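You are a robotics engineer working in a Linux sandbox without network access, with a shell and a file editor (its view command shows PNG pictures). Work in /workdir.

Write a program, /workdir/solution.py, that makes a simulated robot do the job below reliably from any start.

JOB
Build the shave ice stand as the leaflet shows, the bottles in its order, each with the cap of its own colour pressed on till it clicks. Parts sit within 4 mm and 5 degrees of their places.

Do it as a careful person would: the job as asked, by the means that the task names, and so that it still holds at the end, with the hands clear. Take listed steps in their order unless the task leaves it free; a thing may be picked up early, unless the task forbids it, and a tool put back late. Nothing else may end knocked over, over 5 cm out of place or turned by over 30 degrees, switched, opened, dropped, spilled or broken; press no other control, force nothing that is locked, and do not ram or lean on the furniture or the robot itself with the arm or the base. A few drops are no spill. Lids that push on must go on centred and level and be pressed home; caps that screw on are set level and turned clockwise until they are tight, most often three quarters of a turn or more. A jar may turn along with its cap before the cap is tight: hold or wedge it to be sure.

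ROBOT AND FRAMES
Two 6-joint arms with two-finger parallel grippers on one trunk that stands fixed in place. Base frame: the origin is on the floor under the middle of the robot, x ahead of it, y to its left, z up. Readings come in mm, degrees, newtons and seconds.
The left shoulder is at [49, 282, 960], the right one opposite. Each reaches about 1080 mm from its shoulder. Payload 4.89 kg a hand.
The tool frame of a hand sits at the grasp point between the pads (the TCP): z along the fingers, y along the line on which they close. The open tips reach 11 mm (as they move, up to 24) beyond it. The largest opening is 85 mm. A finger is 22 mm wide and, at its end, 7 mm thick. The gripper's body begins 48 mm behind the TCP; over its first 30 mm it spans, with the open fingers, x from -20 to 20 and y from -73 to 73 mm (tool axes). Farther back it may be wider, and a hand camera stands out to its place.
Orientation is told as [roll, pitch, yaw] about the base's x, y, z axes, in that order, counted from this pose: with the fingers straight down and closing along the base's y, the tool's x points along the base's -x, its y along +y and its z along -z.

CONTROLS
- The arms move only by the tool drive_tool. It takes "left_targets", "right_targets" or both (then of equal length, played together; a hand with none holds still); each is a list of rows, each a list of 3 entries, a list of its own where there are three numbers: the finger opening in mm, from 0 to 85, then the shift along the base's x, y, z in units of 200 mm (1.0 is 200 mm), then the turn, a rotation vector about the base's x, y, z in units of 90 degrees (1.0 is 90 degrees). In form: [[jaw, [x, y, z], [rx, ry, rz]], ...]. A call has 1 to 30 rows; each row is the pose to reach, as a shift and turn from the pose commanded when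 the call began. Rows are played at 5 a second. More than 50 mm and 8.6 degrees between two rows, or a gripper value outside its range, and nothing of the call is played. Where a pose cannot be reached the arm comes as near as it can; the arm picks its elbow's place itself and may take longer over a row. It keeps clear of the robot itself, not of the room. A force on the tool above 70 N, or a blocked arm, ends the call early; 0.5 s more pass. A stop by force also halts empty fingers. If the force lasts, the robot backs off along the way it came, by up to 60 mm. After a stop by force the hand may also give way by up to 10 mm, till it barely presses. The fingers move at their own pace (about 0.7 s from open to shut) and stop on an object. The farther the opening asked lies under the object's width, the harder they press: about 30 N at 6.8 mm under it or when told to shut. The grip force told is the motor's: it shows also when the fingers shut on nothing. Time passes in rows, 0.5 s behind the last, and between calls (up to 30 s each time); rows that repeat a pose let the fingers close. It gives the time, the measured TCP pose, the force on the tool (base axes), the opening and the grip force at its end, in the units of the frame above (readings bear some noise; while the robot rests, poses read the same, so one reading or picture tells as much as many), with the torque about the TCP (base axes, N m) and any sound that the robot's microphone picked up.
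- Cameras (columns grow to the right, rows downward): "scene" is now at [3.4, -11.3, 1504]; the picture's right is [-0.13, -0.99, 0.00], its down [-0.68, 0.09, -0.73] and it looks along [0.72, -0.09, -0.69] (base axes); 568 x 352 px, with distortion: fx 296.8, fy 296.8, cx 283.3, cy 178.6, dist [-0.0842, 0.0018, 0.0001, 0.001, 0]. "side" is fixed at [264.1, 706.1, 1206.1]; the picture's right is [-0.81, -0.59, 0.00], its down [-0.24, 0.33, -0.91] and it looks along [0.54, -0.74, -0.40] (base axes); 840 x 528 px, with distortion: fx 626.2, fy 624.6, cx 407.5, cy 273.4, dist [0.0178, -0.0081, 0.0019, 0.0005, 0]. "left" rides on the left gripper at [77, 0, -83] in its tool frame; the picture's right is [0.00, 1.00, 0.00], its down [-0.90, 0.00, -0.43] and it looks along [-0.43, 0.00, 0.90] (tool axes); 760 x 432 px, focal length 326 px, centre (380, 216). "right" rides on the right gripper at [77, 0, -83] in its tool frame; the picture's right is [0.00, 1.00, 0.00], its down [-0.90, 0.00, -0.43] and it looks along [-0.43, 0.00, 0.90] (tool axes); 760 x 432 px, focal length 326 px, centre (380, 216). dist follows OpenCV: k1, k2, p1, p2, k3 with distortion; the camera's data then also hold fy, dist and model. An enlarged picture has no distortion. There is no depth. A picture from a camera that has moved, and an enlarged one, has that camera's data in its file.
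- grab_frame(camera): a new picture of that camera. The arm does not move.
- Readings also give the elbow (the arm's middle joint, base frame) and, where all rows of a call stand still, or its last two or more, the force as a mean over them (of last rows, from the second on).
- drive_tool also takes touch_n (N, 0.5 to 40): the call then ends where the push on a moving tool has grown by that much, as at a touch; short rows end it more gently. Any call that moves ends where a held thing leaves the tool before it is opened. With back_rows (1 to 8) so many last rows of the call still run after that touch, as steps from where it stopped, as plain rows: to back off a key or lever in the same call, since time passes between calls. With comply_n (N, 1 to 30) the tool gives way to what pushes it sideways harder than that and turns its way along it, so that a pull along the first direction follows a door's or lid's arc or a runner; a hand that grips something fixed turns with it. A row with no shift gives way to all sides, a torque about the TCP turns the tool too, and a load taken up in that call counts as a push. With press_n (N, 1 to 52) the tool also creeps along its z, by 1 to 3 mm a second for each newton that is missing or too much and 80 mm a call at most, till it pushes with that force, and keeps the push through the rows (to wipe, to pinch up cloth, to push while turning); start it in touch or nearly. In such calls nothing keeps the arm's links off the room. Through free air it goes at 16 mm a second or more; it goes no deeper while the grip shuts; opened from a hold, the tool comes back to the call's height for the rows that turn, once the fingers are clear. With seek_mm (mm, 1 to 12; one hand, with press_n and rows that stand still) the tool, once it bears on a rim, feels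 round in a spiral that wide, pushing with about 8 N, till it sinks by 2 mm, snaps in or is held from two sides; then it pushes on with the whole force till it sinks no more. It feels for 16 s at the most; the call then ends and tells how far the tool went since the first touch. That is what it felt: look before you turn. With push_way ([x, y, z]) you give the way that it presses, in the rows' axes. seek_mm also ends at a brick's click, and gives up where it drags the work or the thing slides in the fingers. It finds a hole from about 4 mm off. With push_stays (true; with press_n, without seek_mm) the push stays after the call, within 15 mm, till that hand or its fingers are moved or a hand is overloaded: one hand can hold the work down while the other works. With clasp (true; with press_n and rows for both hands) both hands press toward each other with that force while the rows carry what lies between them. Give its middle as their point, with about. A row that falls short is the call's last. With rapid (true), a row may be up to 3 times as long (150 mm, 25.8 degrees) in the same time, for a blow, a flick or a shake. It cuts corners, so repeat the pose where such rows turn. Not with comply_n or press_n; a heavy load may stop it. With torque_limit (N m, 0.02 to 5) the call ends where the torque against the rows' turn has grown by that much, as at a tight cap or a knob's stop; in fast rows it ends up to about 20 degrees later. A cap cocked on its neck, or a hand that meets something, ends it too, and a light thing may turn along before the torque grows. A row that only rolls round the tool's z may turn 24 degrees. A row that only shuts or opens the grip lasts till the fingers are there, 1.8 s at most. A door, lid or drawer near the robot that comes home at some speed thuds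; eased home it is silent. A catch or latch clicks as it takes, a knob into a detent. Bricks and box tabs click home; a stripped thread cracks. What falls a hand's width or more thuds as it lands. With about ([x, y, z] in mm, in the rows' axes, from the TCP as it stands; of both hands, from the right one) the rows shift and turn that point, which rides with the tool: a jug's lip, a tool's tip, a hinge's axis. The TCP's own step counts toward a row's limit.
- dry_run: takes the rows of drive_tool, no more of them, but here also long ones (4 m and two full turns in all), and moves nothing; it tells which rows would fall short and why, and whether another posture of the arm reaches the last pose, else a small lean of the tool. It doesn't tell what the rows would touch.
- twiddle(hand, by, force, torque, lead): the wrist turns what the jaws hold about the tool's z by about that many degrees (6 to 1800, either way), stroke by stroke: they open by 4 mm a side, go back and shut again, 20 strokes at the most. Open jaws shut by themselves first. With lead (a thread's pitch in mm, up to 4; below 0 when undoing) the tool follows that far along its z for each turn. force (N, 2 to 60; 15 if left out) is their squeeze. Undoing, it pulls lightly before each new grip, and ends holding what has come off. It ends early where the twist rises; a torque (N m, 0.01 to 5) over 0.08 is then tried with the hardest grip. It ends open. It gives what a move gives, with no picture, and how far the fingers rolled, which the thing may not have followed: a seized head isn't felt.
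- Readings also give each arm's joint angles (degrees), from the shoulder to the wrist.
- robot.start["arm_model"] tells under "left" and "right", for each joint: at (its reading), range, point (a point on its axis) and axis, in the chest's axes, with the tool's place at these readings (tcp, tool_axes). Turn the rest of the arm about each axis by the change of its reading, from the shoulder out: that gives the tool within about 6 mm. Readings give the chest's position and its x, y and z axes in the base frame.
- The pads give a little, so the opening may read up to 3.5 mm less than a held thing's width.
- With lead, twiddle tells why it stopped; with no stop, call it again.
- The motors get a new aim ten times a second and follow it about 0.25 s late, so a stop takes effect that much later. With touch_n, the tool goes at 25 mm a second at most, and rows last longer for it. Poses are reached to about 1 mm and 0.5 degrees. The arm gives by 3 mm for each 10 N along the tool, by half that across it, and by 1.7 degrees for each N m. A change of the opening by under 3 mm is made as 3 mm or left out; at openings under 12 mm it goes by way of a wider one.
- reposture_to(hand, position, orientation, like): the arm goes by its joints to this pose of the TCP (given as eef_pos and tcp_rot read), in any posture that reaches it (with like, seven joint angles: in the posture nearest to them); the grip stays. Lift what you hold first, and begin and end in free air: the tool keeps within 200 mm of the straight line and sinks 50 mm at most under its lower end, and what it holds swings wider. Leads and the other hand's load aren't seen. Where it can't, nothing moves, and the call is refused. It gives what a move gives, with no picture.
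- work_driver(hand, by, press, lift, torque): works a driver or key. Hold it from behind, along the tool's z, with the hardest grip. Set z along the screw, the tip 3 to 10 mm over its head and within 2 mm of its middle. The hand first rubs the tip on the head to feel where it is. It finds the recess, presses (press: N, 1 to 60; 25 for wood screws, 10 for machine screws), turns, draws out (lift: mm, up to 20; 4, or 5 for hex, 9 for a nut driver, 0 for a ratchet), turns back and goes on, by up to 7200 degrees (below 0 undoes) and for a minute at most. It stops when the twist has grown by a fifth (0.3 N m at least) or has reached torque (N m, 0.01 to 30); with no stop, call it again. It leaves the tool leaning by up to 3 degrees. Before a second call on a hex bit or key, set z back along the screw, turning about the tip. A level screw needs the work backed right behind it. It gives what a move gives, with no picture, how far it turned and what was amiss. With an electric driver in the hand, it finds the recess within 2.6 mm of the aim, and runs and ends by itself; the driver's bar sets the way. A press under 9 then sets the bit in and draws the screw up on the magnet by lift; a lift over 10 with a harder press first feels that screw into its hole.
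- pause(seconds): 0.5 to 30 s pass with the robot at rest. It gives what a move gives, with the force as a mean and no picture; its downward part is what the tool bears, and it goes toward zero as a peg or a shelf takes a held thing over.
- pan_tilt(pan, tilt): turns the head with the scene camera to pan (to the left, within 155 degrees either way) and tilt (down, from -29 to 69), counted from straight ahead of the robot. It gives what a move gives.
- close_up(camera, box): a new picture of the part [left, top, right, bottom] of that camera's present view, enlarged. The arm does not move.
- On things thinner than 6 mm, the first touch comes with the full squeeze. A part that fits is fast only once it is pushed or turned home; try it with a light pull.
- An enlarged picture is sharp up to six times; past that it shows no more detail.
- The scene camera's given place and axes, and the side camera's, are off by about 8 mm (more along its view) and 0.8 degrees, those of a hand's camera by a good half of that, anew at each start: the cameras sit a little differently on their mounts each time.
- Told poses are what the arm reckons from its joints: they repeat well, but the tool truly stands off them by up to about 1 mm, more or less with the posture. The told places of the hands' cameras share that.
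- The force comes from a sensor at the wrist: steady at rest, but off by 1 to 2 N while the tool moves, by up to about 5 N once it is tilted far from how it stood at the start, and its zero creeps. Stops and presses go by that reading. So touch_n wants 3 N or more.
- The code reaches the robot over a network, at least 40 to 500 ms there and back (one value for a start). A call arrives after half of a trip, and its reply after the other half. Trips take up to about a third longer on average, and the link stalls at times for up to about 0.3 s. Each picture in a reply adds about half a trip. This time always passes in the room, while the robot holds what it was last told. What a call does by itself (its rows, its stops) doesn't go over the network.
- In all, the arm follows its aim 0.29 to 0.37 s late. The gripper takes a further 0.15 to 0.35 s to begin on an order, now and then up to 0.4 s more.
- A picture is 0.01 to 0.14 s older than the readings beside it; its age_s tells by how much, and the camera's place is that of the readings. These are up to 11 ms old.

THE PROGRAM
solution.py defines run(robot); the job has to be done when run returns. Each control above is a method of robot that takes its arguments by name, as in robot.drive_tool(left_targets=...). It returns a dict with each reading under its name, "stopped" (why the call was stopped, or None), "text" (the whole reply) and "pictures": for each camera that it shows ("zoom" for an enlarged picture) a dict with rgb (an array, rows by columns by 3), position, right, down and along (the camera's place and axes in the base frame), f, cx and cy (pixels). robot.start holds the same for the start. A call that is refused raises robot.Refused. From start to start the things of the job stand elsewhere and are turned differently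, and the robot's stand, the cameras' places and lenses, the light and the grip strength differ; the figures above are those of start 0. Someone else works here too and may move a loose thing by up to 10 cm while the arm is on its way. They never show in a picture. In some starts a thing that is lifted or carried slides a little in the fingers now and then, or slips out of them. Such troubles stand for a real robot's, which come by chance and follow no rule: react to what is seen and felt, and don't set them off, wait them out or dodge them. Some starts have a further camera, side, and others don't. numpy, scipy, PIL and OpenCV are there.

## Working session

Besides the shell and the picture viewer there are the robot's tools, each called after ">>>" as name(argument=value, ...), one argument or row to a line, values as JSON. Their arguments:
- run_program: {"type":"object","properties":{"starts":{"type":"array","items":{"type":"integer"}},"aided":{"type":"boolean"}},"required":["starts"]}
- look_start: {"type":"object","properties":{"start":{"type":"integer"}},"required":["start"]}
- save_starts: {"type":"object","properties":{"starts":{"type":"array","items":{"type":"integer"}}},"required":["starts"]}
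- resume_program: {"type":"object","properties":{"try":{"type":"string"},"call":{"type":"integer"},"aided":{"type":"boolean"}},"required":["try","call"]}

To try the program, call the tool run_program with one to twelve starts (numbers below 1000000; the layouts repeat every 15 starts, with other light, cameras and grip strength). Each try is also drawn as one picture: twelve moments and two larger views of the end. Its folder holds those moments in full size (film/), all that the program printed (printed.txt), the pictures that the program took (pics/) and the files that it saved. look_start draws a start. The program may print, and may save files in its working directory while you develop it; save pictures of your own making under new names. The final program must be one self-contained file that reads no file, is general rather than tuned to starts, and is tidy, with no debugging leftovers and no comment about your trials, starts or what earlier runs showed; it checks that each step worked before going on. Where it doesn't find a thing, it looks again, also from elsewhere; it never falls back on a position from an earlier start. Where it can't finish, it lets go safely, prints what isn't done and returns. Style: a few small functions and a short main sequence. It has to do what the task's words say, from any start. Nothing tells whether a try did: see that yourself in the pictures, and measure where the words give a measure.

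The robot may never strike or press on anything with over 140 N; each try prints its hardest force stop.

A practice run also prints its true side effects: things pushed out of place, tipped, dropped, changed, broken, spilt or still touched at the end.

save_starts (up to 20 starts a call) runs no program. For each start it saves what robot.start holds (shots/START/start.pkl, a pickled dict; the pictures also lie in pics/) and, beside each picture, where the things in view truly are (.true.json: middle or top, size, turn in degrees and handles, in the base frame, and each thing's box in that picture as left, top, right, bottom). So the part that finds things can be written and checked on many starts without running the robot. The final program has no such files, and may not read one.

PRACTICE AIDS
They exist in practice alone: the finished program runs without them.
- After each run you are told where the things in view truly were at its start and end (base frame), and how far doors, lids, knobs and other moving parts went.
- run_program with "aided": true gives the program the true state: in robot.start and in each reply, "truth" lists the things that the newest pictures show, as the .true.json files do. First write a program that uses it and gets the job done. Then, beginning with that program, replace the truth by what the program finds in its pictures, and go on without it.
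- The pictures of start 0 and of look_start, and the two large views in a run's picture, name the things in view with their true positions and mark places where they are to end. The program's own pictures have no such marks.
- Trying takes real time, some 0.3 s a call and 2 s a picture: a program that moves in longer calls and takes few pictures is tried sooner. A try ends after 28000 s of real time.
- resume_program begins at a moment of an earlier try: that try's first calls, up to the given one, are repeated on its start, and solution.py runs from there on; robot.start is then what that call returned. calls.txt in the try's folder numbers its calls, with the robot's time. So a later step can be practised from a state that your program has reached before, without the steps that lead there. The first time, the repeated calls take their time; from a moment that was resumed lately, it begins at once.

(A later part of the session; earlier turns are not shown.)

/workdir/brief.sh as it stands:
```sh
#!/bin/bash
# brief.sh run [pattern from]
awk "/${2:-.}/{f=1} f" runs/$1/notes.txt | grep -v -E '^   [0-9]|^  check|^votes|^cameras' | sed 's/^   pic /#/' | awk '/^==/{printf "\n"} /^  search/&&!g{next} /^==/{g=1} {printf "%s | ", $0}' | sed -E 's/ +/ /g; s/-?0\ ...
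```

>>> run_program(
  starts=[90,92,93,95,97,101,102,104],
  aided=true,
)

```text
start 90: the program ran to its end; ended at 1739 s after 629 calls; force stops 0; side effects: none; picture: runs/021_start90/film.png
truly, at the start (base frame, mm): stand base middle [865.0, -100.0, 752.0], turned -90.0 degrees; five-hole rail middle [675.0, 109.0, 745.0], turned -87.0 degrees; three-hole rail middle [680.0, -300.0, 745.0], turned -91.0 degrees; surfboard sign middle [902.0, -405.0, 833.0], turned -53.0 degrees; stepped end block middle [626.0, -214.0, 769.0], turned 0.0 degrees; stepped end block middle [767.0, -365.0, 769.0], turned -160.0 degrees; cherry bottle middle [1084.0, 167.0, 795.0], turned 2.0 degrees; mango bottle middle [919.0, 155.0, 795.0], turned -41.0 degrees; lemon bottle middle [1039.0, 249.0, 795.0], turned 147.0 degrees; lime bottle middle [776.0, 327.0, 795.0], turned -98.0 degrees; coconut bottle middle [969.0, 377.0, 795.0], turned -73.0 degrees; shave ice cup middle [738.0, -557.0, 770.0], turned 23.0 degrees; shave ice cup middle [891.0, -550.0, 770.0], turned 109.0 degrees; shave ice cup middle [1124.0, -377.0, 770.0], turned -76.0 degrees; nozzle cap middle [841.0, 194.0, 750.0], turned 178.0 degrees; nozzle cap middle [759.0, 150.0, 750.0], turned 93.0 degrees
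truly, at the end (base frame, mm): stand base middle [865.0, -100.0, 752.0], turned -90.0 degrees; five-hole rail middle [887.0, -100.0, 807.0], turned -90.0 degrees; three-hole rail middle [813.0, -100.0, 782.0], turned 90.0 degrees; surfboard sign middle [939.0, -100.0, 850.0], turned 90.0 degrees; stepped end block middle [850.0, -260.0, 786.0], turned -90.0 degrees; stepped end block middle [850.0, 60.0, 786.0], turned -90.0 degrees; cherry bottle middle [887.0, 14.0, 812.0], turned -41.0 degrees; mango bottle middle [887.0, -43.0, 812.0], turned -47.0 degrees; lemon bottle middle [888.0, -99.0, 812.0], turned 109.0 degrees; lime bottle middle [887.0, -157.0, 812.0], turned -113.0 degrees; coconut bottle middle [886.0, -213.0, 812.0], turned -120.0 degrees; shave ice cup middle [813.0, -99.0, 787.0], turned 49.0 degrees; shave ice cup middle [812.0, -9.0, 787.0], turned 141.0 degrees; shave ice cup middle [813.0, -189.0, 787.0], turned 180.0 degrees; nozzle cap middle [887.0, 14.0, 876.0], turned 94.0 degrees; nozzle cap middle [887.0, -43.0, 876.0], turned 155.0 degrees
pink cup: the grip missed
brown sign: chaos
pink cup: chaos
pink cup: chaos
pink cup: it has slid too far in the fingers
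brown sign: chaos
brown sign: chaos
The stand is built.

start 92: the program ran to its end; ended at 1852 s after 674 calls; force stops 0; side effects: none; picture: runs/021_start92/film.png
truly, at the start (base frame, mm): stand base middle [852.0, -35.0, 752.0], turned 94.0 degrees; five-hole rail middle [688.0, 131.0, 745.0], turned -86.0 degrees; three-hole rail middle [676.0, -234.0, 745.0], turned 92.0 degrees; surfboard sign middle [964.0, -347.0, 833.0], turned -63.0 degrees; stepped end block middle [821.0, -278.0, 769.0], turned -89.0 degrees; stepped end block middle [822.0, -360.0, 769.0], turned -77.0 degrees; cherry bottle middle [727.0, 384.0, 795.0], turned -42.0 degrees; mango bottle middle [996.0, 228.0, 795.0], turned -180.0 degrees; lemon bottle middle [897.0, 401.0, 795.0], turned -143.0 degrees; lime bottle middle [909.0, 226.0, 795.0], turned 77.0 degrees; coconut bottle middle [812.0, 386.0, 795.0], turned -157.0 degrees; shave ice cup middle [949.0, -503.0, 770.0], turned -11.0 degrees; shave ice cup middle [863.0, -574.0, 770.0], turned 96.0 degrees; shave ice cup middle [763.0, -478.0, 770.0], turned 117.0 degrees; nozzle cap middle [780.0, 220.0, 750.0], turned 69.0 degrees; nozzle cap middle [832.0, 244.0, 750.0], turned 163.0 degrees
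truly, at the end (base frame, mm): stand base middle [846.0, -36.0, 752.0], turned 93.0 degrees; five-hole rail middle [825.0, -37.0, 807.0], turned -87.0 degrees; three-hole rail middle [899.0, -33.0, 782.0], turned 93.0 degrees; surfboard sign middle [772.0, -40.0, 850.0], turned -87.0 degrees; stepped end block middle [870.0, -195.0, 786.0], turned 93.0 degrees; stepped end block middle [852.0, 125.0, 786.0], turned 93.0 degrees; cherry bottle middle [830.0, -151.0, 812.0], turned 155.0 degrees; mango bottle middle [828.0, -94.0, 812.0], turned 118.0 degrees; lemon bottle middle [825.0, -37.0, 812.0], turned -172.0 degrees; lime bottle middle [822.0, 19.0, 812.0], turned 37.0 degrees; coconut bottle middle [820.0, 77.0, 812.0], turned -172.0 degrees; shave ice cup middle [899.0, -32.0, 787.0], turned -4.0 degrees; shave ice cup middle [903.0, -123.0, 787.0], turned -87.0 degrees; shave ice cup middle [892.0, 57.0, 787.0], turned -162.0 degrees; nozzle cap middle [830.0, -151.0, 876.0], turned 157.0 degrees; nozzle cap middle [828.0, -94.0, 876.0], turned -111.0 degrees
white end block: chaos
red bottle: chaos
orange cap: chaos
green cap: it has slid too far in the fingers
pink cup: chaos
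brown sign: chaos
brown sign: chaos
The stand is built.

start 93: the program ran to its end; ended at 2392 s after 1150 calls; force stops 0; side effects: none; picture: runs/021_start93/film.png
truly, at the start (base frame, mm): stand base middle [901.0, -50.0, 752.0], turned -91.0 degrees; five-hole rail middle [669.0, 150.0, 745.0], turned -94.0 degrees; three-hole rail middle [662.0, -225.0, 745.0], turned -88.0 degrees; surfboard sign middle [915.0, -324.0, 833.0], turned -95.0 degrees; stepped end block middle [802.0, -268.0, 769.0], turned -93.0 degrees; stepped end block middle [786.0, -363.0, 769.0], turned 82.0 degrees; cherry bottle middle [816.0, 317.0, 795.0], turned 177.0 degrees; mango bottle middle [1053.0, 290.0, 795.0], turned 53.0 degrees; lemon bottle middle [788.0, 245.0, 795.0], turned -179.0 degrees; lime bottle middle [855.0, 215.0, 795.0], turned -136.0 degrees; coconut bottle middle [949.0, 203.0, 795.0], turned -26.0 degrees; shave ice cup middle [747.0, -467.0, 770.0], turned 148.0 degrees; shave ice cup middle [941.0, -511.0, 770.0], turned -162.0 degrees; shave ice cup middle [1057.0, -403.0, 770.0], turned -163.0 degrees; nozzle cap middle [1107.0, 195.0, 750.0], turned -96.0 degrees; nozzle cap middle [960.0, 355.0, 750.0], turned -147.0 degrees
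truly, at the end (base frame, mm): stand base middle [901.0, -50.0, 752.0], turned -91.0 degrees; five-hole rail middle [669.0, 150.0, 745.0], turned -94.0 degrees; three-hole rail middle [662.0, -225.0, 745.0], turned -88.0 degrees; surfboard sign middle [915.0, -324.0, 833.0], turned -95.0 degrees; stepped end block middle [905.0, -5.0, 770.0], turned 174.0 degrees; stepped end block middle [774.0, -340.0, 749.0], turned -35.0 degrees; cherry bottle middle [816.0, 317.0, 795.0], turned 177.0 degrees; mango bottle middle [1053.0, 290.0, 795.0], turned 53.0 degrees; lemon bottle middle [788.0, 245.0, 795.0], turned -179.0 degrees; lime bottle middle [855.0, 215.0, 795.0], turned -136.0 degrees; coconut bottle middle [949.0, 203.0, 795.0], turned -26.0 degrees; shave ice cup middle [747.0, -467.0, 770.0], turned 148.0 degrees; shave ice cup middle [941.0, -511.0, 770.0], turned -162.0 degrees; shave ice cup middle [1057.0, -403.0, 770.0], turned -163.0 degrees; nozzle cap middle [1107.0, 195.0, 750.0], turned -96.0 degrees; nozzle cap middle [960.0, 355.0, 750.0], turned -147.0 degrees
white end block: chaos
white end block: it slipped out of the fingers
white end block: it slipped out of the fingers
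white end block: it slipped out of the fingers
white end block: chaos
Not done: white end block, white end block, brown three-hole rail, tan five-hole rail, red bottle, orange bottle, yellow bottle, green bottle, blue bottle, red cap, orange cap, yellow cap, green cap, blue cap, pink cup, pink cup, pink cup, brown sign

start 95: the program ran to its end; ended at 1565 s after 501 calls; force stops 0; side effects: none; picture: runs/021_start95/film.png
truly, at the start (base frame, mm): stand base middle [865.0, -100.0, 752.0], turned -90.0 degrees; five-hole rail middle [679.0, 68.0, 745.0], turned 85.0 degrees; three-hole rail middle [637.0, -417.0, 745.0], turned -88.0 degrees; surfboard sign middle [956.0, -377.0, 833.0], turned -89.0 degrees; stepped end block middle [814.0, -325.0, 769.0], turned -88.0 degrees; stepped end block middle [703.0, -204.0, 769.0], turned 0.0 degrees; cherry bottle middle [873.0, 423.0, 795.0], turned -50.0 degrees; mango bottle middle [783.0, 321.0, 795.0], turned -52.0 degrees; lemon bottle middle [856.0, 250.0, 795.0], turned 39.0 degrees; lime bottle middle [814.0, 123.0, 795.0], turned 90.0 degrees; coconut bottle middle [1086.0, 322.0, 795.0], turned 20.0 degrees; shave ice cup middle [813.0, -448.0, 770.0], turned -8.0 degrees; shave ice cup middle [906.0, -587.0, 770.0], turned 62.0 degrees; shave ice cup middle [1105.0, -516.0, 770.0], turned -66.0 degrees; nozzle cap middle [784.0, 187.0, 760.0], turned -167.0 degrees; nozzle cap middle [906.0, 136.0, 750.0], turned -29.0 degrees
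truly, at the end (base frame, mm): stand base middle [865.0, -100.0, 752.0], turned -90.0 degrees; five-hole rail middle [888.0, -101.0, 807.0], turned 90.0 degrees; three-hole rail middle [814.0, -101.0, 782.0], turned 90.0 degrees; surfboard sign middle [961.0, -243.0, 797.0], turned -78.0 degrees; stepped end block middle [851.0, 60.0, 786.0], turned -90.0 degrees; stepped end block middle [851.0, -260.0, 786.0], turned -90.0 degrees; cherry bottle middle [889.0, 13.0, 812.0], turned -102.0 degrees; mango bottle middle [889.0, -44.0, 812.0], turned -79.0 degrees; lemon bottle middle [889.0, -101.0, 812.0], turned -4.0 degrees; lime bottle middle [889.0, -158.0, 812.0], turned 56.0 degrees; coconut bottle middle [889.0, -215.0, 812.0], turned -17.0 degrees; shave ice cup middle [814.0, -101.0, 787.0], turned -164.0 degrees; shave ice cup middle [814.0, -11.0, 787.0], turned 102.0 degrees; shave ice cup middle [814.0, -190.0, 787.0], turned -90.0 degrees; nozzle cap middle [889.0, 13.0, 876.0], turned 177.0 degrees; nozzle cap middle [889.0, -44.0, 876.0], turned -179.0 degrees
orange cap: chaos
pink cup: chaos
pink cup: chaos
brown sign: chaos
Not done: brown sign

start 97: the program ran to its end; ended at 1389 s after 517 calls; force stops 0; side effects: none; picture: runs/021_start97/film.png
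truly, at the start (base frame, mm): stand base middle [856.0, -103.0, 752.0], turned -90.0 degrees; five-hole rail middle [685.0, 100.0, 745.0], turned -89.0 degrees; three-hole rail middle [665.0, -322.0, 745.0], turned -91.0 degrees; surfboard sign middle [1012.0, -384.0, 833.0], turned -63.0 degrees; stepped end block middle [829.0, -333.0, 769.0], turned -96.0 degrees; stepped end block middle [741.0, -581.0, 769.0], turned 62.0 degrees; cherry bottle middle [827.0, 242.0, 795.0], turned -1.0 degrees; mango bottle middle [741.0, 341.0, 795.0], turned 60.0 degrees; lemon bottle middle [757.0, 201.0, 795.0], turned -176.0 degrees; lime bottle middle [848.0, 168.0, 795.0], turned -110.0 degrees; coconut bottle middle [941.0, 188.0, 795.0], turned 83.0 degrees; shave ice cup middle [762.0, -409.0, 770.0], turned -19.0 degrees; shave ice cup middle [869.0, -521.0, 770.0], turned -11.0 degrees; shave ice cup middle [1096.0, -539.0, 770.0], turned -120.0 degrees; nozzle cap middle [937.0, 255.0, 750.0], turned -6.0 degrees; nozzle cap middle [767.0, 396.0, 750.0], turned -151.0 degrees
truly, at the end (base frame, mm): stand base middle [856.0, -103.0, 752.0], turned -90.0 degrees; five-hole rail middle [878.0, -102.0, 807.0], turned -90.0 degrees; three-hole rail middle [805.0, -103.0, 782.0], turned 90.0 degrees; surfboard sign middle [930.0, -103.0, 850.0], turned -89.0 degrees; stepped end block middle [841.0, 57.0, 786.0], turned -90.0 degrees; stepped end block middle [842.0, -263.0, 786.0], turned -90.0 degrees; cherry bottle middle [878.0, 11.0, 812.0], turned -6.0 degrees; mango bottle middle [879.0, -46.0, 812.0], turned 42.0 degrees; lemon bottle middle [879.0, -103.0, 812.0], turned -172.0 degrees; lime bottle middle [879.0, -161.0, 812.0], turned -101.0 degrees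; coconut bottle middle [880.0, -217.0, 812.0], turned 58.0 degrees; shave ice cup middle [804.0, -13.0, 787.0], turned 72.0 degrees; shave ice cup middle [805.0, -193.0, 787.0], turned -2.0 degrees; shave ice cup middle [804.0, -103.0, 787.0], turned 15.0 degrees; nozzle cap middle [878.0, 11.0, 876.0], turned 140.0 degrees; nozzle cap middle [879.0, -46.0, 876.0], turned -173.0 degrees
white end block: chaos
pink cup: the grip missed
tan five-hole rail: chaos
pink cup: chaos
pink cup: it slipped out of the fingers
The stand is built.

start 101: the program ran to its end; ended at 1235 s after 486 calls; force stops 0; side effects: none; picture: runs/021_start101/film.png
truly, at the start (base frame, mm): stand base middle [865.0, -100.0, 752.0], turned -90.0 degrees; five-hole rail middle [683.0, 273.0, 745.0], turned 78.0 degrees; three-hole rail middle [656.0, -251.0, 745.0], turned -91.0 degrees; surfboard sign middle [945.0, -363.0, 833.0], turned -81.0 degrees; stepped end block middle [816.0, -335.0, 769.0], turned 89.0 degrees; stepped end block middle [833.0, -377.0, 769.0], turned -93.0 degrees; cherry bottle middle [1073.0, 195.0, 795.0], turned 3.0 degrees; mango bottle middle [933.0, 229.0, 795.0], turned 85.0 degrees; lemon bottle middle [958.0, 309.0, 795.0], turned 0.0 degrees; lime bottle middle [861.0, 146.0, 795.0], turned 58.0 degrees; coconut bottle middle [1034.0, 322.0, 795.0], turned 102.0 degrees; shave ice cup middle [723.0, -523.0, 770.0], turned 0.0 degrees; shave ice cup middle [892.0, -490.0, 770.0], turned 116.0 degrees; shave ice cup middle [1065.0, -391.0, 770.0], turned -3.0 degrees; nozzle cap middle [792.0, 233.0, 750.0], turned -76.0 degrees; nozzle cap middle [849.0, 286.0, 750.0], turned -30.0 degrees
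truly, at the end (base frame, mm): stand base middle [865.0, -100.0, 752.0], turned -90.0 degrees; five-hole rail middle [887.0, -99.0, 807.0], turned 90.0 degrees; three-hole rail middle [813.0, -99.0, 782.0], turned -90.0 degrees; surfboard sign middle [939.0, -100.0, 850.0], turned -90.0 degrees; stepped end block middle [850.0, 60.0, 786.0], turned -90.0 degrees; stepped end block middle [850.0, -260.0, 786.0], turned -90.0 degrees; cherry bottle middle [887.0, 15.0, 812.0], turned -39.0 degrees; mango bottle middle [888.0, -43.0, 812.0], turned 35.0 degrees; lemon bottle middle [888.0, -100.0, 812.0], turned -49.0 degrees; lime bottle middle [887.0, -156.0, 812.0], turned 32.0 degrees; coconut bottle middle [888.0, -214.0, 812.0], turned 59.0 degrees; shave ice cup middle [812.0, -190.0, 787.0], turned 105.0 degrees; shave ice cup middle [812.0, -10.0, 787.0], turned 150.0 degrees; shave ice cup middle [813.0, -99.0, 787.0], turned -58.0 degrees; nozzle cap middle [887.0, 15.0, 876.0], turned 137.0 degrees; nozzle cap middle [888.0, -43.0, 876.0], turned 141.0 degrees
red bottle: chaos
pink cup: chaos
pink cup: chaos
brown sign: chaos
The stand is built.

start 102: the program ran to its end; ended at 548 s after 162 calls; force stops 0; side effects: sv cherry cap on the floor; sv coconut cap on the floor; picture: runs/021_start102/film.png
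truly, at the start (base frame, mm): stand base middle [865.0, -100.0, 752.0], turned -90.0 degrees; five-hole rail middle [715.0, 110.0, 745.0], turned -92.0 degrees; three-hole rail middle [649.0, -268.0, 745.0], turned -91.0 degrees; surfboard sign middle [945.0, -365.0, 833.0], turned -87.0 degrees; stepped end block middle [828.0, -317.0, 769.0], turned 83.0 degrees; stepped end block middle [765.0, -420.0, 769.0], turned -156.0 degrees; cherry bottle middle [938.0, 317.0, 795.0], turned -100.0 degrees; mango bottle middle [1028.0, 240.0, 795.0], turned 147.0 degrees; lemon bottle middle [1077.0, 319.0, 795.0], turned 49.0 degrees; lime bottle middle [865.0, 222.0, 795.0], turned -11.0 degrees; coconut bottle middle [852.0, 412.0, 795.0], turned -12.0 degrees; shave ice cup middle [876.0, -529.0, 770.0], turned -116.0 degrees; shave ice cup middle [666.0, -580.0, 770.0], turned -109.0 degrees; shave ice cup middle [969.0, -527.0, 770.0], turned -25.0 degrees; nozzle cap middle [712.0, -106.0, 750.0], turned 123.0 degrees; nozzle cap middle [920.0, 118.0, 750.0], turned -170.0 degrees
truly, at the end (base frame, mm): stand base middle [863.0, -104.0, 752.0], turned -90.0 degrees; five-hole rail middle [715.0, 110.0, 745.0], turned -92.0 degrees; three-hole rail middle [730.0, -164.0, 751.0], turned -93.0 degrees; surfboard sign middle [945.0, -365.0, 833.0], turned -87.0 degrees; stepped end block middle [848.0, -265.0, 787.0], turned -90.0 degrees; stepped end block middle [847.0, 56.0, 787.0], turned -90.0 degrees; cherry bottle middle [938.0, 317.0, 795.0], turned -100.0 degrees; mango bottle middle [1028.0, 240.0, 795.0], turned 147.0 degrees; lemon bottle middle [1077.0, 319.0, 795.0], turned 49.0 degrees; lime bottle middle [865.0, 222.0, 795.0], turned -11.0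 degrees; coconut bottle middle [852.0, 412.0, 795.0], turned -12.0 degrees; shave ice cup middle [876.0, -529.0, 770.0], turned -116.0 degrees; shave ice cup middle [666.0, -580.0, 770.0], turned -109.0 degrees; shave ice cup middle [969.0, -527.0, 770.0], turned -25.0 degrees; nozzle cap middle [337.0, 231.0, 10.0], turned -113.0 degrees; nozzle cap middle [920.0, 118.0, 750.0], turned -170.0 degrees
brown three-hole rail: it slipped out of the fingers
Not done: brown three-hole rail, tan five-hole rail, red bottle, orange bottle, yellow bottle, green bottle, blue bottle, red cap, orange cap, yellow cap, green cap, blue cap, pink cup, pink cup, pink cup, brown sign

start 104: the program ran to its end; ended at 2462 s after 861 calls; force stops 0; side effects: sv sign on the floor; picture: runs/021_start104/film.png
truly, at the start (base frame, mm): stand base middle [879.0, -39.0, 752.0], turned -94.0 degrees; five-hole rail middle [683.0, 193.0, 745.0], turned -89.0 degrees; three-hole rail middle [686.0, -219.0, 745.0], turned -87.0 degrees; surfboard sign middle [996.0, -348.0, 833.0], turned -105.0 degrees; stepped end block middle [617.0, -289.0, 769.0], turned -1.0 degrees; stepped end block middle [806.0, -326.0, 769.0], turned -75.0 degrees; cherry bottle middle [893.0, 341.0, 795.0], turned -128.0 degrees; mango bottle middle [855.0, 266.0, 795.0], turned -97.0 degrees; lemon bottle middle [657.0, 420.0, 795.0], turned -150.0 degrees; lime bottle middle [939.0, 209.0, 795.0], turned 33.0 degrees; coconut bottle middle [758.0, 365.0, 795.0], turned -167.0 degrees; shave ice cup middle [741.0, -469.0, 770.0], turned 26.0 degrees; shave ice cup middle [831.0, -519.0, 770.0], turned 175.0 degrees; shave ice cup middle [934.0, -484.0, 770.0], turned -22.0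 degrees; nozzle cap middle [859.0, 202.0, 750.0], turned 151.0 degrees; nozzle cap middle [914.0, 276.0, 750.0], turned 165.0 degrees
truly, at the end (base frame, mm): stand base middle [877.0, -40.0, 752.0], turned -94.0 degrees; five-hole rail middle [898.0, -41.0, 807.0], turned -94.0 degrees; three-hole rail middle [825.0, -38.0, 782.0], turned -94.0 degrees; surfboard sign middle [116.0, -265.0, 9.0], turned 134.0 degrees; stepped end block middle [872.0, 120.0, 786.0], turned -94.0 degrees; stepped end block middle [850.0, -199.0, 786.0], turned -94.0 degrees; cherry bottle middle [906.0, 72.0, 812.0], turned -169.0 degrees; mango bottle middle [902.0, 15.0, 812.0], turned -167.0 degrees; lemon bottle middle [896.0, -40.0, 812.0], turned 176.0 degrees; lime bottle middle [895.0, -98.0, 812.0], turned -7.0 degrees; coconut bottle middle [890.0, -155.0, 812.0], turned 162.0 degrees; shave ice cup middle [831.0, 53.0, 787.0], turned -77.0 degrees; shave ice cup middle [819.0, -127.0, 787.0], turned -154.0 degrees; shave ice cup middle [824.0, -38.0, 787.0], turned -38.0 degrees; nozzle cap middle [906.0, 72.0, 876.0], turned 151.0 degrees; nozzle cap middle [902.0, 15.0, 876.0], turned 145.0 degrees
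brown three-hole rail: chaos
brown three-hole rail: chaos
green cap: chaos
pink cup: chaos
pink cup: chaos
pink cup: chaos
pink cup: it doesn't go in
brown sign: chaos
brown sign: chaos
Not done: brown sign
```

```bash
cd /workdir && awk '/== brown three/{f=1} f' runs/021_start102/notes.txt | head -14 | cut -c1-150; grep -a search runs/021_start102/notes.txt | tail -18 | sed -E 's/array//g; s/ +/ /g; s/[()]//g' | cut -c1-110; grep -a 'check brown three' runs/021_start102/notes.txt; ls runs/021_start102/state*; ls runs/021_start102/pics | wc -l
```

```text
== brown three-hole rail right 54 0.2 seat 0.0 0.0
   53 t=166/336 r [ 649.5 -268.5  859.3] F[-0.1  0.2  0. ] w65.5/66 g0   
confirm 0.77 [ 1.  -0.5 -0.  -0.   0.  -0.1]
   pic 54
   55 t=172/342 r [ 651.1 -268.4  764.6] F[-0.2 -0.2  0.4] w65.5/66 g0 [6]  
   56 t=174/346 r [ 651.1 -268.4  764.8] F[-0.8 -0.4  0.4] w54.0/46 g43   
   57 t=176/349 r [ 650.2 -268.   792.7] F[-0.3  0.  -1.8] w54.0/46 g42   
   58 t=179/354 r [ 785.  -136.3  834.3] F[ 0.  -0.6  0.2] w46.4/46 g0  stopped in row 9 (right hand): the held thing left the tool 
   59 t=180/355 r [ 784.9 -135.9  834.3] F[-0.4 -0.4 -0.1] w46.4/46 g0   heard: thud, thud, thud
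!! it slipped out of the fingers
   60 t=182/357 r [ 784.9 -135.9  834.3] F[-0.2 -0.6  0.3] w66.5/66 g0   
   61 t=184/360 r [ 785.1 -136.   903.9] F[ 0.4  0.3 -0.6] w66.5/66 g0   
   62 t=189/363 r [ 619.8 -329.5 1110.8] F[ 0.4  0.5 -0.1] w66.5/66 g0   
   63 t=190/366 r [ 619.9 -329.5 1110.7] F[ 0.7  0.7 -0.1] w85.2/85 g0   
 search pink cup 0.83 [ 876., -530., 769.], [-0., -0., 1.] False
 search pink cup 0.81 [ 969., -528., 769.], [ 0., -0., 1.] False
 search white end block 0.9 [ 766., -421., 769.], [0., 0., 1.] False
 search white end block 0.89 [ 829., -317., 769.], [ 0., -0., 1.] False
 search red cap 0.84 [ 712., -106., 750.], [-0.2, 0.9, -0.4] False
 search orange cap 0.58 [920., 118., 750.], [-0.9, 0.2, -0.4] False
 search yellow cap 0.84 [854., 149., 750.], [ 0.5, -0.8, -0.4] False
 search green cap 0.73 [1037., 146., 750.], [ 0.6, 0.7, -0.4] False
 search blue cap 0.86 [613., -5., 750.], [-0.9, -0.2, -0.4] False
 search brown three-hole rail 0.87 [ 730., -164., 752.], [ 0., 0., -1.] False
 search red cap 0.39 [ 955., -382., 901.], [ 0.3, 0.9, -0.3] False
 search blue cap 0.22 [853., 411., 862.], [-0., 0., 1.] False
 search red cap 0.3 [939., 317., 860.], [-0.1, -0. , 1. ] False
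 search blue cap 0.28 [853., 411., 861.], [-0., -0., 1.] False
 search red cap 0.6 [ 953., -379., 903.], [ 0.1, 1. , -0. ] False
 search blue cap 0.24 [854., 412., 861.], [-0., 0., 1.] False
 search red cap 0.33 [940., 318., 860.], [-0.1, -0. , 1. ] False
 search blue cap 0.27 [853., 413., 861.], [-0., -0., 1.] False
  check brown three-hole rail 0.88 [ 0.2  0.2 -0. ] [-0.   0.   0.1] False
  check brown three-hole rail 0.92 [-0.2  0.  -0. ] [-0.  0. -0.] False
  check brown three-hole rail 0.87 [ 0.1  0.1 -0. ] [-0.  0.  0.] False
runs/021_start102/state024.pkl
runs/021_start102/state037.pkl
runs/021_start102/state052.pkl
runs/021_start102/state061.pkl
runs/021_start102/state111.pkl
runs/021_start102/state161.pkl
124
```

```bash
cd /workdir && ./brief.sh 021_start93 CHAOS 420 | sed -E 's/#[0-9]+ \| //g' | head -14; ./brief.sh 021_start93 CHAOS 260 | sed -E 's/#[0-9]+ \| //g' | tail -5
```

```text
CHAOS drop white end block [792. -362. 790] | !! chaos | 
== white end block right 18 0.0 seat 30.0 30.0 | confirm 0.97 [-0.1 0 0 0 0 0] | !! it slipped out of the fingers | search white end block 0.9 (([808., -254., 769.]), ([0., -0., 1.])) False | 
== white end block right 18 0.7 seat 30.0 30.0 | confirm 0.97 [-0.3 0.1 0 0 0 0.2] | !! it slipped out of the fingers | search white end block 0.86 (([905., -6., 770]), ([0.1, 1. , 0])) False | 
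== white end block right 44.7 3.4 stop 0.0 0.0 | confirm 0.93 [0.3 -0.1 0 0 0 -0.1] | in hand 0 0.94 [-0.8 -0.1 0.9 0.4 -0.2 0.1] | short by [0 -0.2 -0.7] | confirm 0.94 [-0.3 -0.2 0 0 0 0] | 
== white end block right 66 2.0 stop 0.0 0.0 | confirm 0.91 [0.1 0.4 0 0 0 -0.1] | in hand 0 0.96 [-0.5 -0.5 0.7 0.4 0.7 0.1] | short by [-0.3 -0.4 -0.8] | confirm 0.91 [-0.4 -0.6 0 0 0 0.2] | 
== white end block right 66 2.0 stop 0.0 0.0 | confirm 0.9 [-0.2 -0.2 0 0 0 -0.1] | in hand 0 0.96 [-0.9 -0.5 0.7 0.4 0.2 0] | short by [-0.7 -0.4 -0.7] | confirm 0.92 [-1. -0.5 0 0 0 0.3] | 
== white end block right 66 2.0 stop 0.0 0.0 | confirm 0.92 [-0.4 -0.1 0 0 0 0.1] | in hand 0 0.93 [-1. -0.6 1.3 0 0.7 0] | short by [0.2 -0.6 -0.4] | confirm 0.91 [-0.9 -1.1 0 0 0 -0.1] | 
== white end block right 66 2.0 stop 0.0 0.0 | confirm 0.9 [0.3 0.3 0 0 0 0] | in hand 0 0.96 [-0.7 -0.5 0.8 0.1 0.1 -0.1] | short by [0.4 -0.7 -1.] | confirm 0.9 [-0.7 -0.7 0 0 0 0.5] | 
== white end block right 66 2.0 stop 0.0 0.0 | confirm 0.9 [0.3 -0.3 0 0 0 0] | in hand 0 0.96 [-1. -0.6 0.7 0.3 0.8 0] | short by [-0.4 -0.5 -0.2] | confirm 0.9 [-1.7 -0.8 0 0 0 -0.1] | 
== white end block right 66 2.0 stop 0.0 0.0 | confirm 0.9 [0.3 -0.1 0 0 0 -0.1] | in hand 0 0.96 [-1. -0.5 0.6 0.3 0 0] | short by [1.3 0 -0.7] | confirm 0.91 [0.2 -0.2 0 0 0 0.2] | 
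== white end block right 66 2.0 stop 0.0 0.0 | confirm 0.9 [-0.1 0.1 0 0 0 0] | in hand 0 0.95 [-1.1 -0.5 0.9 0.1 0.3 0] | short by [0.5 0.2 -0.5] | confirm 0.92 [-0.2 -0.3 0 0 0 0.4] | 
== white end block right 66 2.0 stop 0.0 0.0 | confirm 0.9 [-0.1 0.2 0 0 0 0] | in hand 0 0.95 [-0.8 -0.4 0.4 0 0.7 0.2] | short by [0 -0.3 -0.1] | confirm 0.89 [-0.2 -1. 0 0 0 0.1] | 
== white end block right 66 2.0 stop 0.0 0.0 | confirm 0.9 [-0.3 0.3 0 0 0 0] | in hand 0 0.94 [-0.7 -0.5 1.1 -0.2 0.6 0.1] | short by [0.3 -0.3 -0.7] | confirm 0.91 [-0.2 -0.2 0 0 0 0.1] | 
== white end block right 66 2.0 stop 0.0 0.0 | confirm 0.9 [-0.3 -0.1 0 0 0 0] | in hand 0 0.94 [-0.9 -0.6 0.7 0.1 0.6 0.1] | short by [0.1 -0.3 -0.2] | confirm 0.9 [-0.3 -0.8 0 0 0 0.3] | 
== white end block right 44.7 3.4 stop 0.0 0.0 | confirm 0.96 [0 0 0 0 0 0] | in hand 0 0.95 [-0.5 -1. 0.6 0.3 -0.1 -0.3] | short by [0.5 0.1 -0.6] | confirm 0.95 [-0.2 -0.5 0 0 0 -0.4] | 
== white end block right 44.7 3.4 stop 0.0 0.0 | confirm 0.94 [0.2 0.1 0 0 0 0] | in hand 0 0.97 [-0.6 -0.5 0.7 0.4 0.2 -0.1] | short by [0.3 -0.1 -0.9] | confirm 0.96 [0.3 -0.6 0 0 0 -0.2] | 
== white end block right 44.7 3.4 stop 0.0 0.0 | confirm 0.95 [-0.1 -0.1 0 0 0 0] | in hand 0 0.96 [-0.8 -0.8 1. 0.3 0 -0.1] | short by [0.4 0.3 -1.] | confirm 0.94 [0 0 0 0 0 -0.1] | 
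== white end block right 44.7 3.4 stop 0.0 0.0 | confirm 0.94 [0 0.1 0 0 0 0] | in hand 0 0.96 [-1. -0.8 0.6 0.3 0.1 -0.1] | short by [0.1 0.2 -0.8] | confirm 0.96 [-0.5 -0.3 0 0 0 -0.1] | 
```

```bash
cd /workdir && ls && wc -l src/* && cat build.sh && cat src/a_geometry.py src/b_parts.py
```

```text
S.pkl
S2.pkl
S3.pkl
__pycache__
brief.sh
build.sh
chk.py
dims.py
ed.py
exp1.py
exp2.py
geo0.py
kin.py
lib.py
m2.py
m3.py
metro.py
mkresume.py
mont.py
pics
runs
see.py
shots
showlog.py
solution.py
src
src_v1
src_v3
src_v4
start0
t1.py
t10.py
t11.py
t12.py
t13.py
t14.py
t15.py
t16.py
t17.py
t18.py
t19.py
t2.py
t20.py
t21.py
t3.py
t4.py
t5.py
t6.py
t7.py
t8.py
t9.py
truth.py
v
  207 src/a_geometry.py
  106 src/b_parts.py
  108 src/c_arm.py
  430 src/d_vision.py
  289 src/e_plan.py
   91 src/f_robot.py
  224 src/g_world.py
  272 src/h_job.py
  100 src/y_dev.py
 1827 total
#!/bin/bash
cd /workdir
if [ "$1" = final ]; then cat src/[a-x]_*.py | grep -v '#DEV' > solution.py; else cat src/[a-y]_*.py > solution.py; fi
python -m py_compile solution.py && wc -l solution.py
"""Builds the shave ice stand: end blocks, rails, bottles, caps, cups and sign, in the leaflet's order.

Each part has a small 3D model. Pictures give its pose (colour first, then its edges), a planner
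picks an arm and a grip that suit both the place where it lies and its seat, and every move is
checked by eye or by touch. Lengths are in mm, angles in degrees, poses are 4 x 4 matrices.
"""
import itertools
import re
from contextlib import suppress
from dataclasses import dataclass, field
from functools import lru_cache

import cv2
import numpy as np
from numpy.lib.stride_tricks import sliding_window_view
from numpy.linalg import inv, norm
from scipy.linalg import block_diag
from scipy.ndimage import gaussian_filter, map_coordinates, maximum_filter
from scipy.optimize import linear_sum_assignment
from scipy.sparse.csgraph import dijkstra
from scipy.spatial.transform import Rotation

X, Y, Z = np.eye(3)
TABLE = 740.0
SIDE = {"left": 1, "right": -1}


class Setback(Exception):
    """A step did not work; the part is looked for and tried again."""


# ---------------------------------------------------------------- poses

def shift(offset):
    offset = np.asarray(offset, float)
    poses = np.tile(np.eye(4), offset.shape[:-1] + (1, 1))
    poses[..., :3, 3] = offset
    return poses


def turn(axis, angle=1.0):
    vector = np.multiply.outer(angle, np.asarray(axis, float))
    poses = shift(np.zeros_like(vector))
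    poses[..., :3, :3] = Rotation.from_rotvec(vector, degrees=True).as_matrix()
    return poses


def frame(x, y, z, origin):
    return np.vstack([np.column_stack([x, y, z, origin]), [0, 0, 0, 1]])


def twist(six):
    return shift(six[:3]) @ turn(six[3:])


def moved(pose, points):
    return points @ np.swapaxes(pose[..., :3, :3], -1, -2) + (pose[:3, 3] if pose.ndim == 2 else pose[..., None, :3, 3])


def unit(vector):
    return vector / np.maximum(norm(vector, axis=-1, keepdims=True), 1e-9)


def difference(start, end):
    """The shift and the rotation vector, in base axes, that lead from one pose to another."""
    rotation = Rotation.from_matrix(end[:3, :3] @ start[:3, :3].T)
    return end[:3, 3] - start[:3, 3], rotation.as_rotvec(degrees=True)


def stepped(pose, offset, rotation):
    return shift(pose[:3, 3] + offset) @ turn(rotation) @ shift(-pose[:3, 3]) @ pose


def angle_between(a, b):
    return np.degrees(np.arccos(np.clip(np.sum(unit(a) * unit(b), axis=-1), -1, 1)))


# ---------------------------------------------------------------- solids

def oval(rx, ry, at=(0, 0), power=1.0, count=32):
    a = np.arange(count) * 2 * np.pi / count
    return np.c_[rx * np.cos(a), ry * np.sign(np.sin(a)) * np.abs(np.sin(a)) ** power] + at


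def oblong(width, depth, at=(0, 0)):
    return np.array([[-width, -depth], [width, -depth], [width, depth], [-width, depth]]) / 2 + at


def level(ring, z):
    return np.c_[ring, np.full(len(ring), z)]


def sides(ring):
    return np.stack([ring, np.roll(ring, -1, axis=0)], axis=1)


class Outline:
    """Signed distance to a flat figure with holes, from a table."""
    STEP = 0.25

    def __init__(self, rings):
        corners = np.vstack(rings)
        self.low, self.high = corners.min(0) - 5, corners.max(0) + 5
        inside = np.zeros(((self.high - self.low) / self.STEP + 2).astype(int)[::-1], np.uint8)
        cv2.fillPoly(inside, [np.int32((ring - self.low) / self.STEP * 16) for ring in rings], 1, shift=4)
        outer, inner = (cv2.distanceTransform(mask, cv2.DIST_L2, 5) for mask in (1 - inside, inside))
        self.table = (outer - inner + inside) * self.STEP

    def distance(self, points):
        near = np.clip(points, self.low, self.high)
        cell = ((near - self.low) / self.STEP + 0.5).astype(int)
        return self.table[cell[..., 1], cell[..., 0]] + norm(points - near, axis=-1)


class Prism:
    """A flat figure (outer ring first, then holes) drawn out along the last of the given axes."""

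    def __init__(self, rings, low, high, axes=(0, 1, 2)):
        self.rings = [np.array(ring, float) for ring in rings]
        self.low, self.high, self.axes = low, high, list(axes)
        self.outline = Outline(self.rings)
        self.hulls = [np.vstack([level(self.rings[0], low), level(self.rings[0], high)])[:, np.argsort(axes)]]

    def distance(self, points):
        points = points[..., self.axes]
        across = self.outline.distance(points[..., :2])
        along = np.maximum(self.low - points[..., 2], points[..., 2] - self.high)
        return np.hypot(np.maximum(across, 0), np.maximum(along, 0)) + np.minimum(np.maximum(across, along), 0)

    def edges(self, eye):
        found = []
        for ring in self.rings:
            bottom, top = level(ring, self.low), level(ring, self.high)
            found += [sides(bottom), sides(top)] + [np.stack([bottom, top], axis=1)] * (len(ring) < 8)
        return np.vstack(found)[..., np.argsort(self.axes)]


class Lathe:
    """A round solid about an upright axis; its profile is a list of (radius, height)."""

    def __init__(self, profile, at=(0, 0)):
        self.profile, self.at = np.array(profile, float), np.array(at, float)
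        self.outline = Outline([np.vstack([self.profile, self.profile[::-1] * [-1, 1]])])
        self.walls = [(a, b) for a, b in zip(self.profile, self.profile[1:]) if b[1] > a[1]]
        self.hulls = [np.vstack([level(oval(r, r, at, count=16), z) for r, z in wall]) for wall in self.walls]

    def distance(self, points):
        return self.outline.distance(np.stack([norm(points[..., :2] - self.at, axis=-1), points[..., 2]], -1))

    def edges(self, eye):
        """The circles of the profile and the lines where the walls turn away from the eye."""
        found = [sides(level(oval(r, r, self.at, count=48), z)) for r, z in self.profile if r > 0]
        dx, dy = eye[:2] - self.at
        for (r0, z0), (r1, z1) in self.walls:
            cosine = (r0 + (r1 - r0) * (eye[2] - z0) / (z1 - z0)) / np.hypot(dx, dy)
            for sign in (-1, 1) if abs(cosine) < 1 else ():
                a = np.arctan2(dy, dx) + sign * np.arccos(cosine)
                found.append([[[*(self.at + r * np.array([np.cos(a), np.sin(a)])), z] for r, z in ((r0, z0), (r1, z1))]])
        return np.vstack(found)


class Shape:
    """Solids that make up one body."""

    def __init__(self, solids):
        self.solids = solids
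        self.corners = np.vstack([hull for solid in solids for hull in solid.hulls])
        self.low, self.high = self.corners.min(0), self.corners.max(0)
        self.middle, self.radius = (self.low + self.high) / 2, norm(self.high - self.low) / 2

    def distance(self, points):
        return np.min([solid.distance(points) for solid in self.solids], axis=0)

    def surface(self, spacing):
        grid = np.stack(np.meshgrid(*[np.arange(a - 0.3 * spacing, b + spacing, spacing)
                                      for a, b in zip(self.low, self.high)]), -1).reshape(-1, 3)
        grid = grid[abs(self.distance(grid)) < spacing / 2]
        for _ in range(3):
            slope = [self.distance(grid + axis / 2) - self.distance(grid - axis / 2) for axis in (X, Y, Z)]
            grid = grid - unit(np.transpose(slope)) * self.distance(grid)[:, None]
        return np.random.default_rng(0).permutation(grid[abs(self.distance(grid)) < 0.4])

    def edges(self, eye, spacing):
        return spread(np.vstack([solid.edges(eye) for solid in self.solids]), spacing)

    def hides(self, points, eye):
        """Which of the points this body hides from the eye; all in the body's own frame."""
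        rays = unit(eye - points) + 1e-9
        walls = np.sort([(self.low - points) / rays, (self.high - points) / rays], axis=0)
        along, end = np.maximum(walls[0].max(1), 1.0), np.minimum(walls[1].min(1), norm(eye - points, axis=1))
        hidden, live = np.zeros(len(points), bool), np.flatnonzero(along < end)
        while len(live):
            gap = self.distance(points[live] + rays[live] * along[live, None])
            hidden[live] = gap < -0.3
            along[live] += np.maximum(gap, 0.7 + along[live] / 40)
            live = live[~hidden[live] & (along[live] < end[live])]
        return hidden


def spread(edges, spacing):
    """Evenly spaced points on a set of edges, with the edges' directions there."""
    lengths = norm(edges[:, 1] - edges[:, 0], axis=1)
    ends = np.cumsum(lengths)
    stops = np.arange(spacing / 2, ends[-1], spacing)
    index = np.searchsorted(ends, stops)
    ways = unit(edges[index, 1] - edges[index, 0])
    return edges[index, 1] - ways * (ends[index] - stops)[:, None], ways


# ---------------------------------------------------------------- the parts
# A part's origin is the middle of its underside; x runs to the right and y to the back of the stand.

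PLATE_TOP, LOW_STEP, HIGH_STEP, RAIL_THICKNESS, NECK_TOP, CAP_DEPTH = 16.5, 19.7, 44.7, 10.0, 110.3, 11.3
SOCKET_X, SOCKET_Y, PEG_Y, SIGN_Y, BOTTLE_PITCH, CUP_PITCH = 160.0, -15.0, 37.1, 74.2, 57.0, 90.0


class Kind(Shape):
    """A sort of part. Its first few solids bear its colour; it repeats so many times about its upright axis.

    It usually lies in one of its rests, and after a fall also in one of its falls.
    """

    def __init__(self, name, solids, painted=None, spins=1, rests=(np.eye(4),), falls=()):
        super().__init__(solids)
        self.name, self.spins, self.paint = name, spins, Shape(solids[:painted])
        self.rests, self.falls = ([self.resting(pose) for pose in poses] for poses in (rests, falls))
        self.skin = self.paint.surface(min(self.paint.radius / 10, 9))[:400]
        self.cloud = np.vstack([self.surface(max(self.radius / 14, 7)), self.corners[::2]])

    def resting(self, pose):
        return pose if pose[2, 2] > 0.99 else shift(-Z * moved(pose, self.corners)[:, 2].min()) @ pose

    def coloured(self, pose):
        """Points that show the colour. White tells from the grey table only on faces that look up."""
        return self.skin[self.distance(self.skin + 2 * pose[2, :3]) > 1.5] if self is BLOCK else self.skin[:200]


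def socket(outer, inner, at, top):
    return Prism([oblong(*outer, at), oblong(*inner, at)], PLATE_TOP, top)


def peg(y, z):
    return Lathe([(0, z), (4, z), (4, z + 12), (2.2, z + 14), (0, z + 14)], (0, y))


def rail(name, holes, pitch, radius):
    rings = [oval(radius, radius, ((k - holes // 2) * pitch, 0), count=48) for k in range(holes)]
    rings += [oval(4.5, 4.5, (x, 0)) for x in (-SOCKET_X, SOCKET_X)]
    return Kind(name, [Prism([oblong(348, 54)] + rings, 0, RAIL_THICKNESS)], spins=2)


BASE = Kind("base", [Prism([oblong(360, 189.5)], 3.6, 15.8), socket((69, 35.2), (61.4, 27.4), (0, SIGN_Y), 24.2)]
            + [socket((28.4, 146.5), (19.4, 137.4), (x, SOCKET_Y), 22.5) for x in (-SOCKET_X, SOCKET_X)])
BLOCK = Kind("end block", [Prism([[(-68, 0), (68, 0), (68, HIGH_STEP), (2, HIGH_STEP), (2, LOW_STEP), (-68, LOW_STEP)]],
                                 -9, 9, (1, 2, 0)), peg(PEG_Y, HIGH_STEP), peg(-PEG_Y, LOW_STEP)],
             painted=1, falls=turn(Y, [-90, 90]))
BOTTLE_RAIL = rail("five-hole rail", 5, BOTTLE_PITCH, 20.2)
CUP_RAIL = rail("three-hole rail", 3, CUP_PITCH, 21.7)
BOTTLE = Kind("bottle", [Lathe([(0, 0), (18.8, 0), (19, 80.8), (9.5, 97.6), (9.5, NECK_TOP), (7, NECK_TOP), (7, 80), (0, 80)])],
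              spins=24, falls=turn(X, [90]))
CAP = Kind("cap", [Lathe([(0, CAP_DEPTH), (9.9, CAP_DEPTH), (9.9, 0), (12.9, 0), (12.8, 16.9), (5.6, 16.9), (2.1, 40), (0, 40)])],
           spins=24, rests=turn(X, [114, 0, 97]))
CUP = Kind("cup", [Lathe([(0, 0), (14.9, 0), (22.8, 41), (28.8, 58.7), (27.9, 58.7), (20.5, 41), (13.6, 2), (0, 2)])],
           spins=24, falls=turn(X, [77, 180]))
SIGN = Kind("sign", [Prism([oblong(60, 25.6)], 0, 19.3), Prism([oblong(11.8, 7.3)], 19.3, 144),
                     Prism([oval(65, 21, (0, 165), 1.24, 48)], -3.7, 3.7, (0, 2, 1))],
            painted=2, spins=2, falls=turn(X, [93]))
LEAFLET_DOTS = np.array([[134.5 + 19.3 * k, -1, 51] for k in range(-2, 3)])
LEAFLET = Kind("leaflet", [Prism(rings, -0.5, 1, (0, 2, 1)) for rings in (
    [oblong(121.5, 64, (134.3, 44))], [oblong(117, 18.5, (134.3, 51))] + [oval(6.5, 6.5, dot[::2]) for dot in LEAFLET_DOTS],
    [oval(9.5, 9.5, (134.5 + 30.4 * k, 26.5)) for k in (-1, 0, 1)], [oblong(134, 262, (0, 138))], [oblong(401, 89, (0, 137.5))])]
    + [Prism([oblong(420, 300, (0, 150))], 0, 4, (0, 2, 1)), Prism([[(0, 0), (3, -5), (150, 80), (147, 85)]], -210, 210, (1, 2, 0))],
    painted=1, rests=turn(X, [-30]))
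FLAVOURS = ["red", "orange", "yellow", "green", "blue"]


@dataclass(eq=False)
class Part:
    """One thing on the table. Its seat is given in the frame of its host, the part that takes it."""
    kind: Shape
    colour: str = ""
    pose: np.ndarray = None
    host: "Part" = None
    seat: np.ndarray = None
    done: bool = False
    presses: int = 0
    distrust: np.ndarray = 0.0    # a cost for each hand and grip, from moves that failed

    def __str__(self):
        return f"{self.colour} {self.kind.name}"

    @property
    def middle(self):
        return moved(self.pose, self.kind.middle)

    @property
    def pivot(self):
        return shift(self.middle)

    @property
    def carriers(self):
        """The part itself and all that it sits in."""
        return [self] + (self.host.carriers if self.done else [])

    def at(self, pose):
        return Part(self.kind, self.colour, pose)

    def distance(self, points):
        return self.kind.distance(moved(inv(self.pose), points))

    def hides(self, points, eye):
        back = inv(self.pose)
        return self.kind.hides(moved(back, points), moved(back, eye))
```

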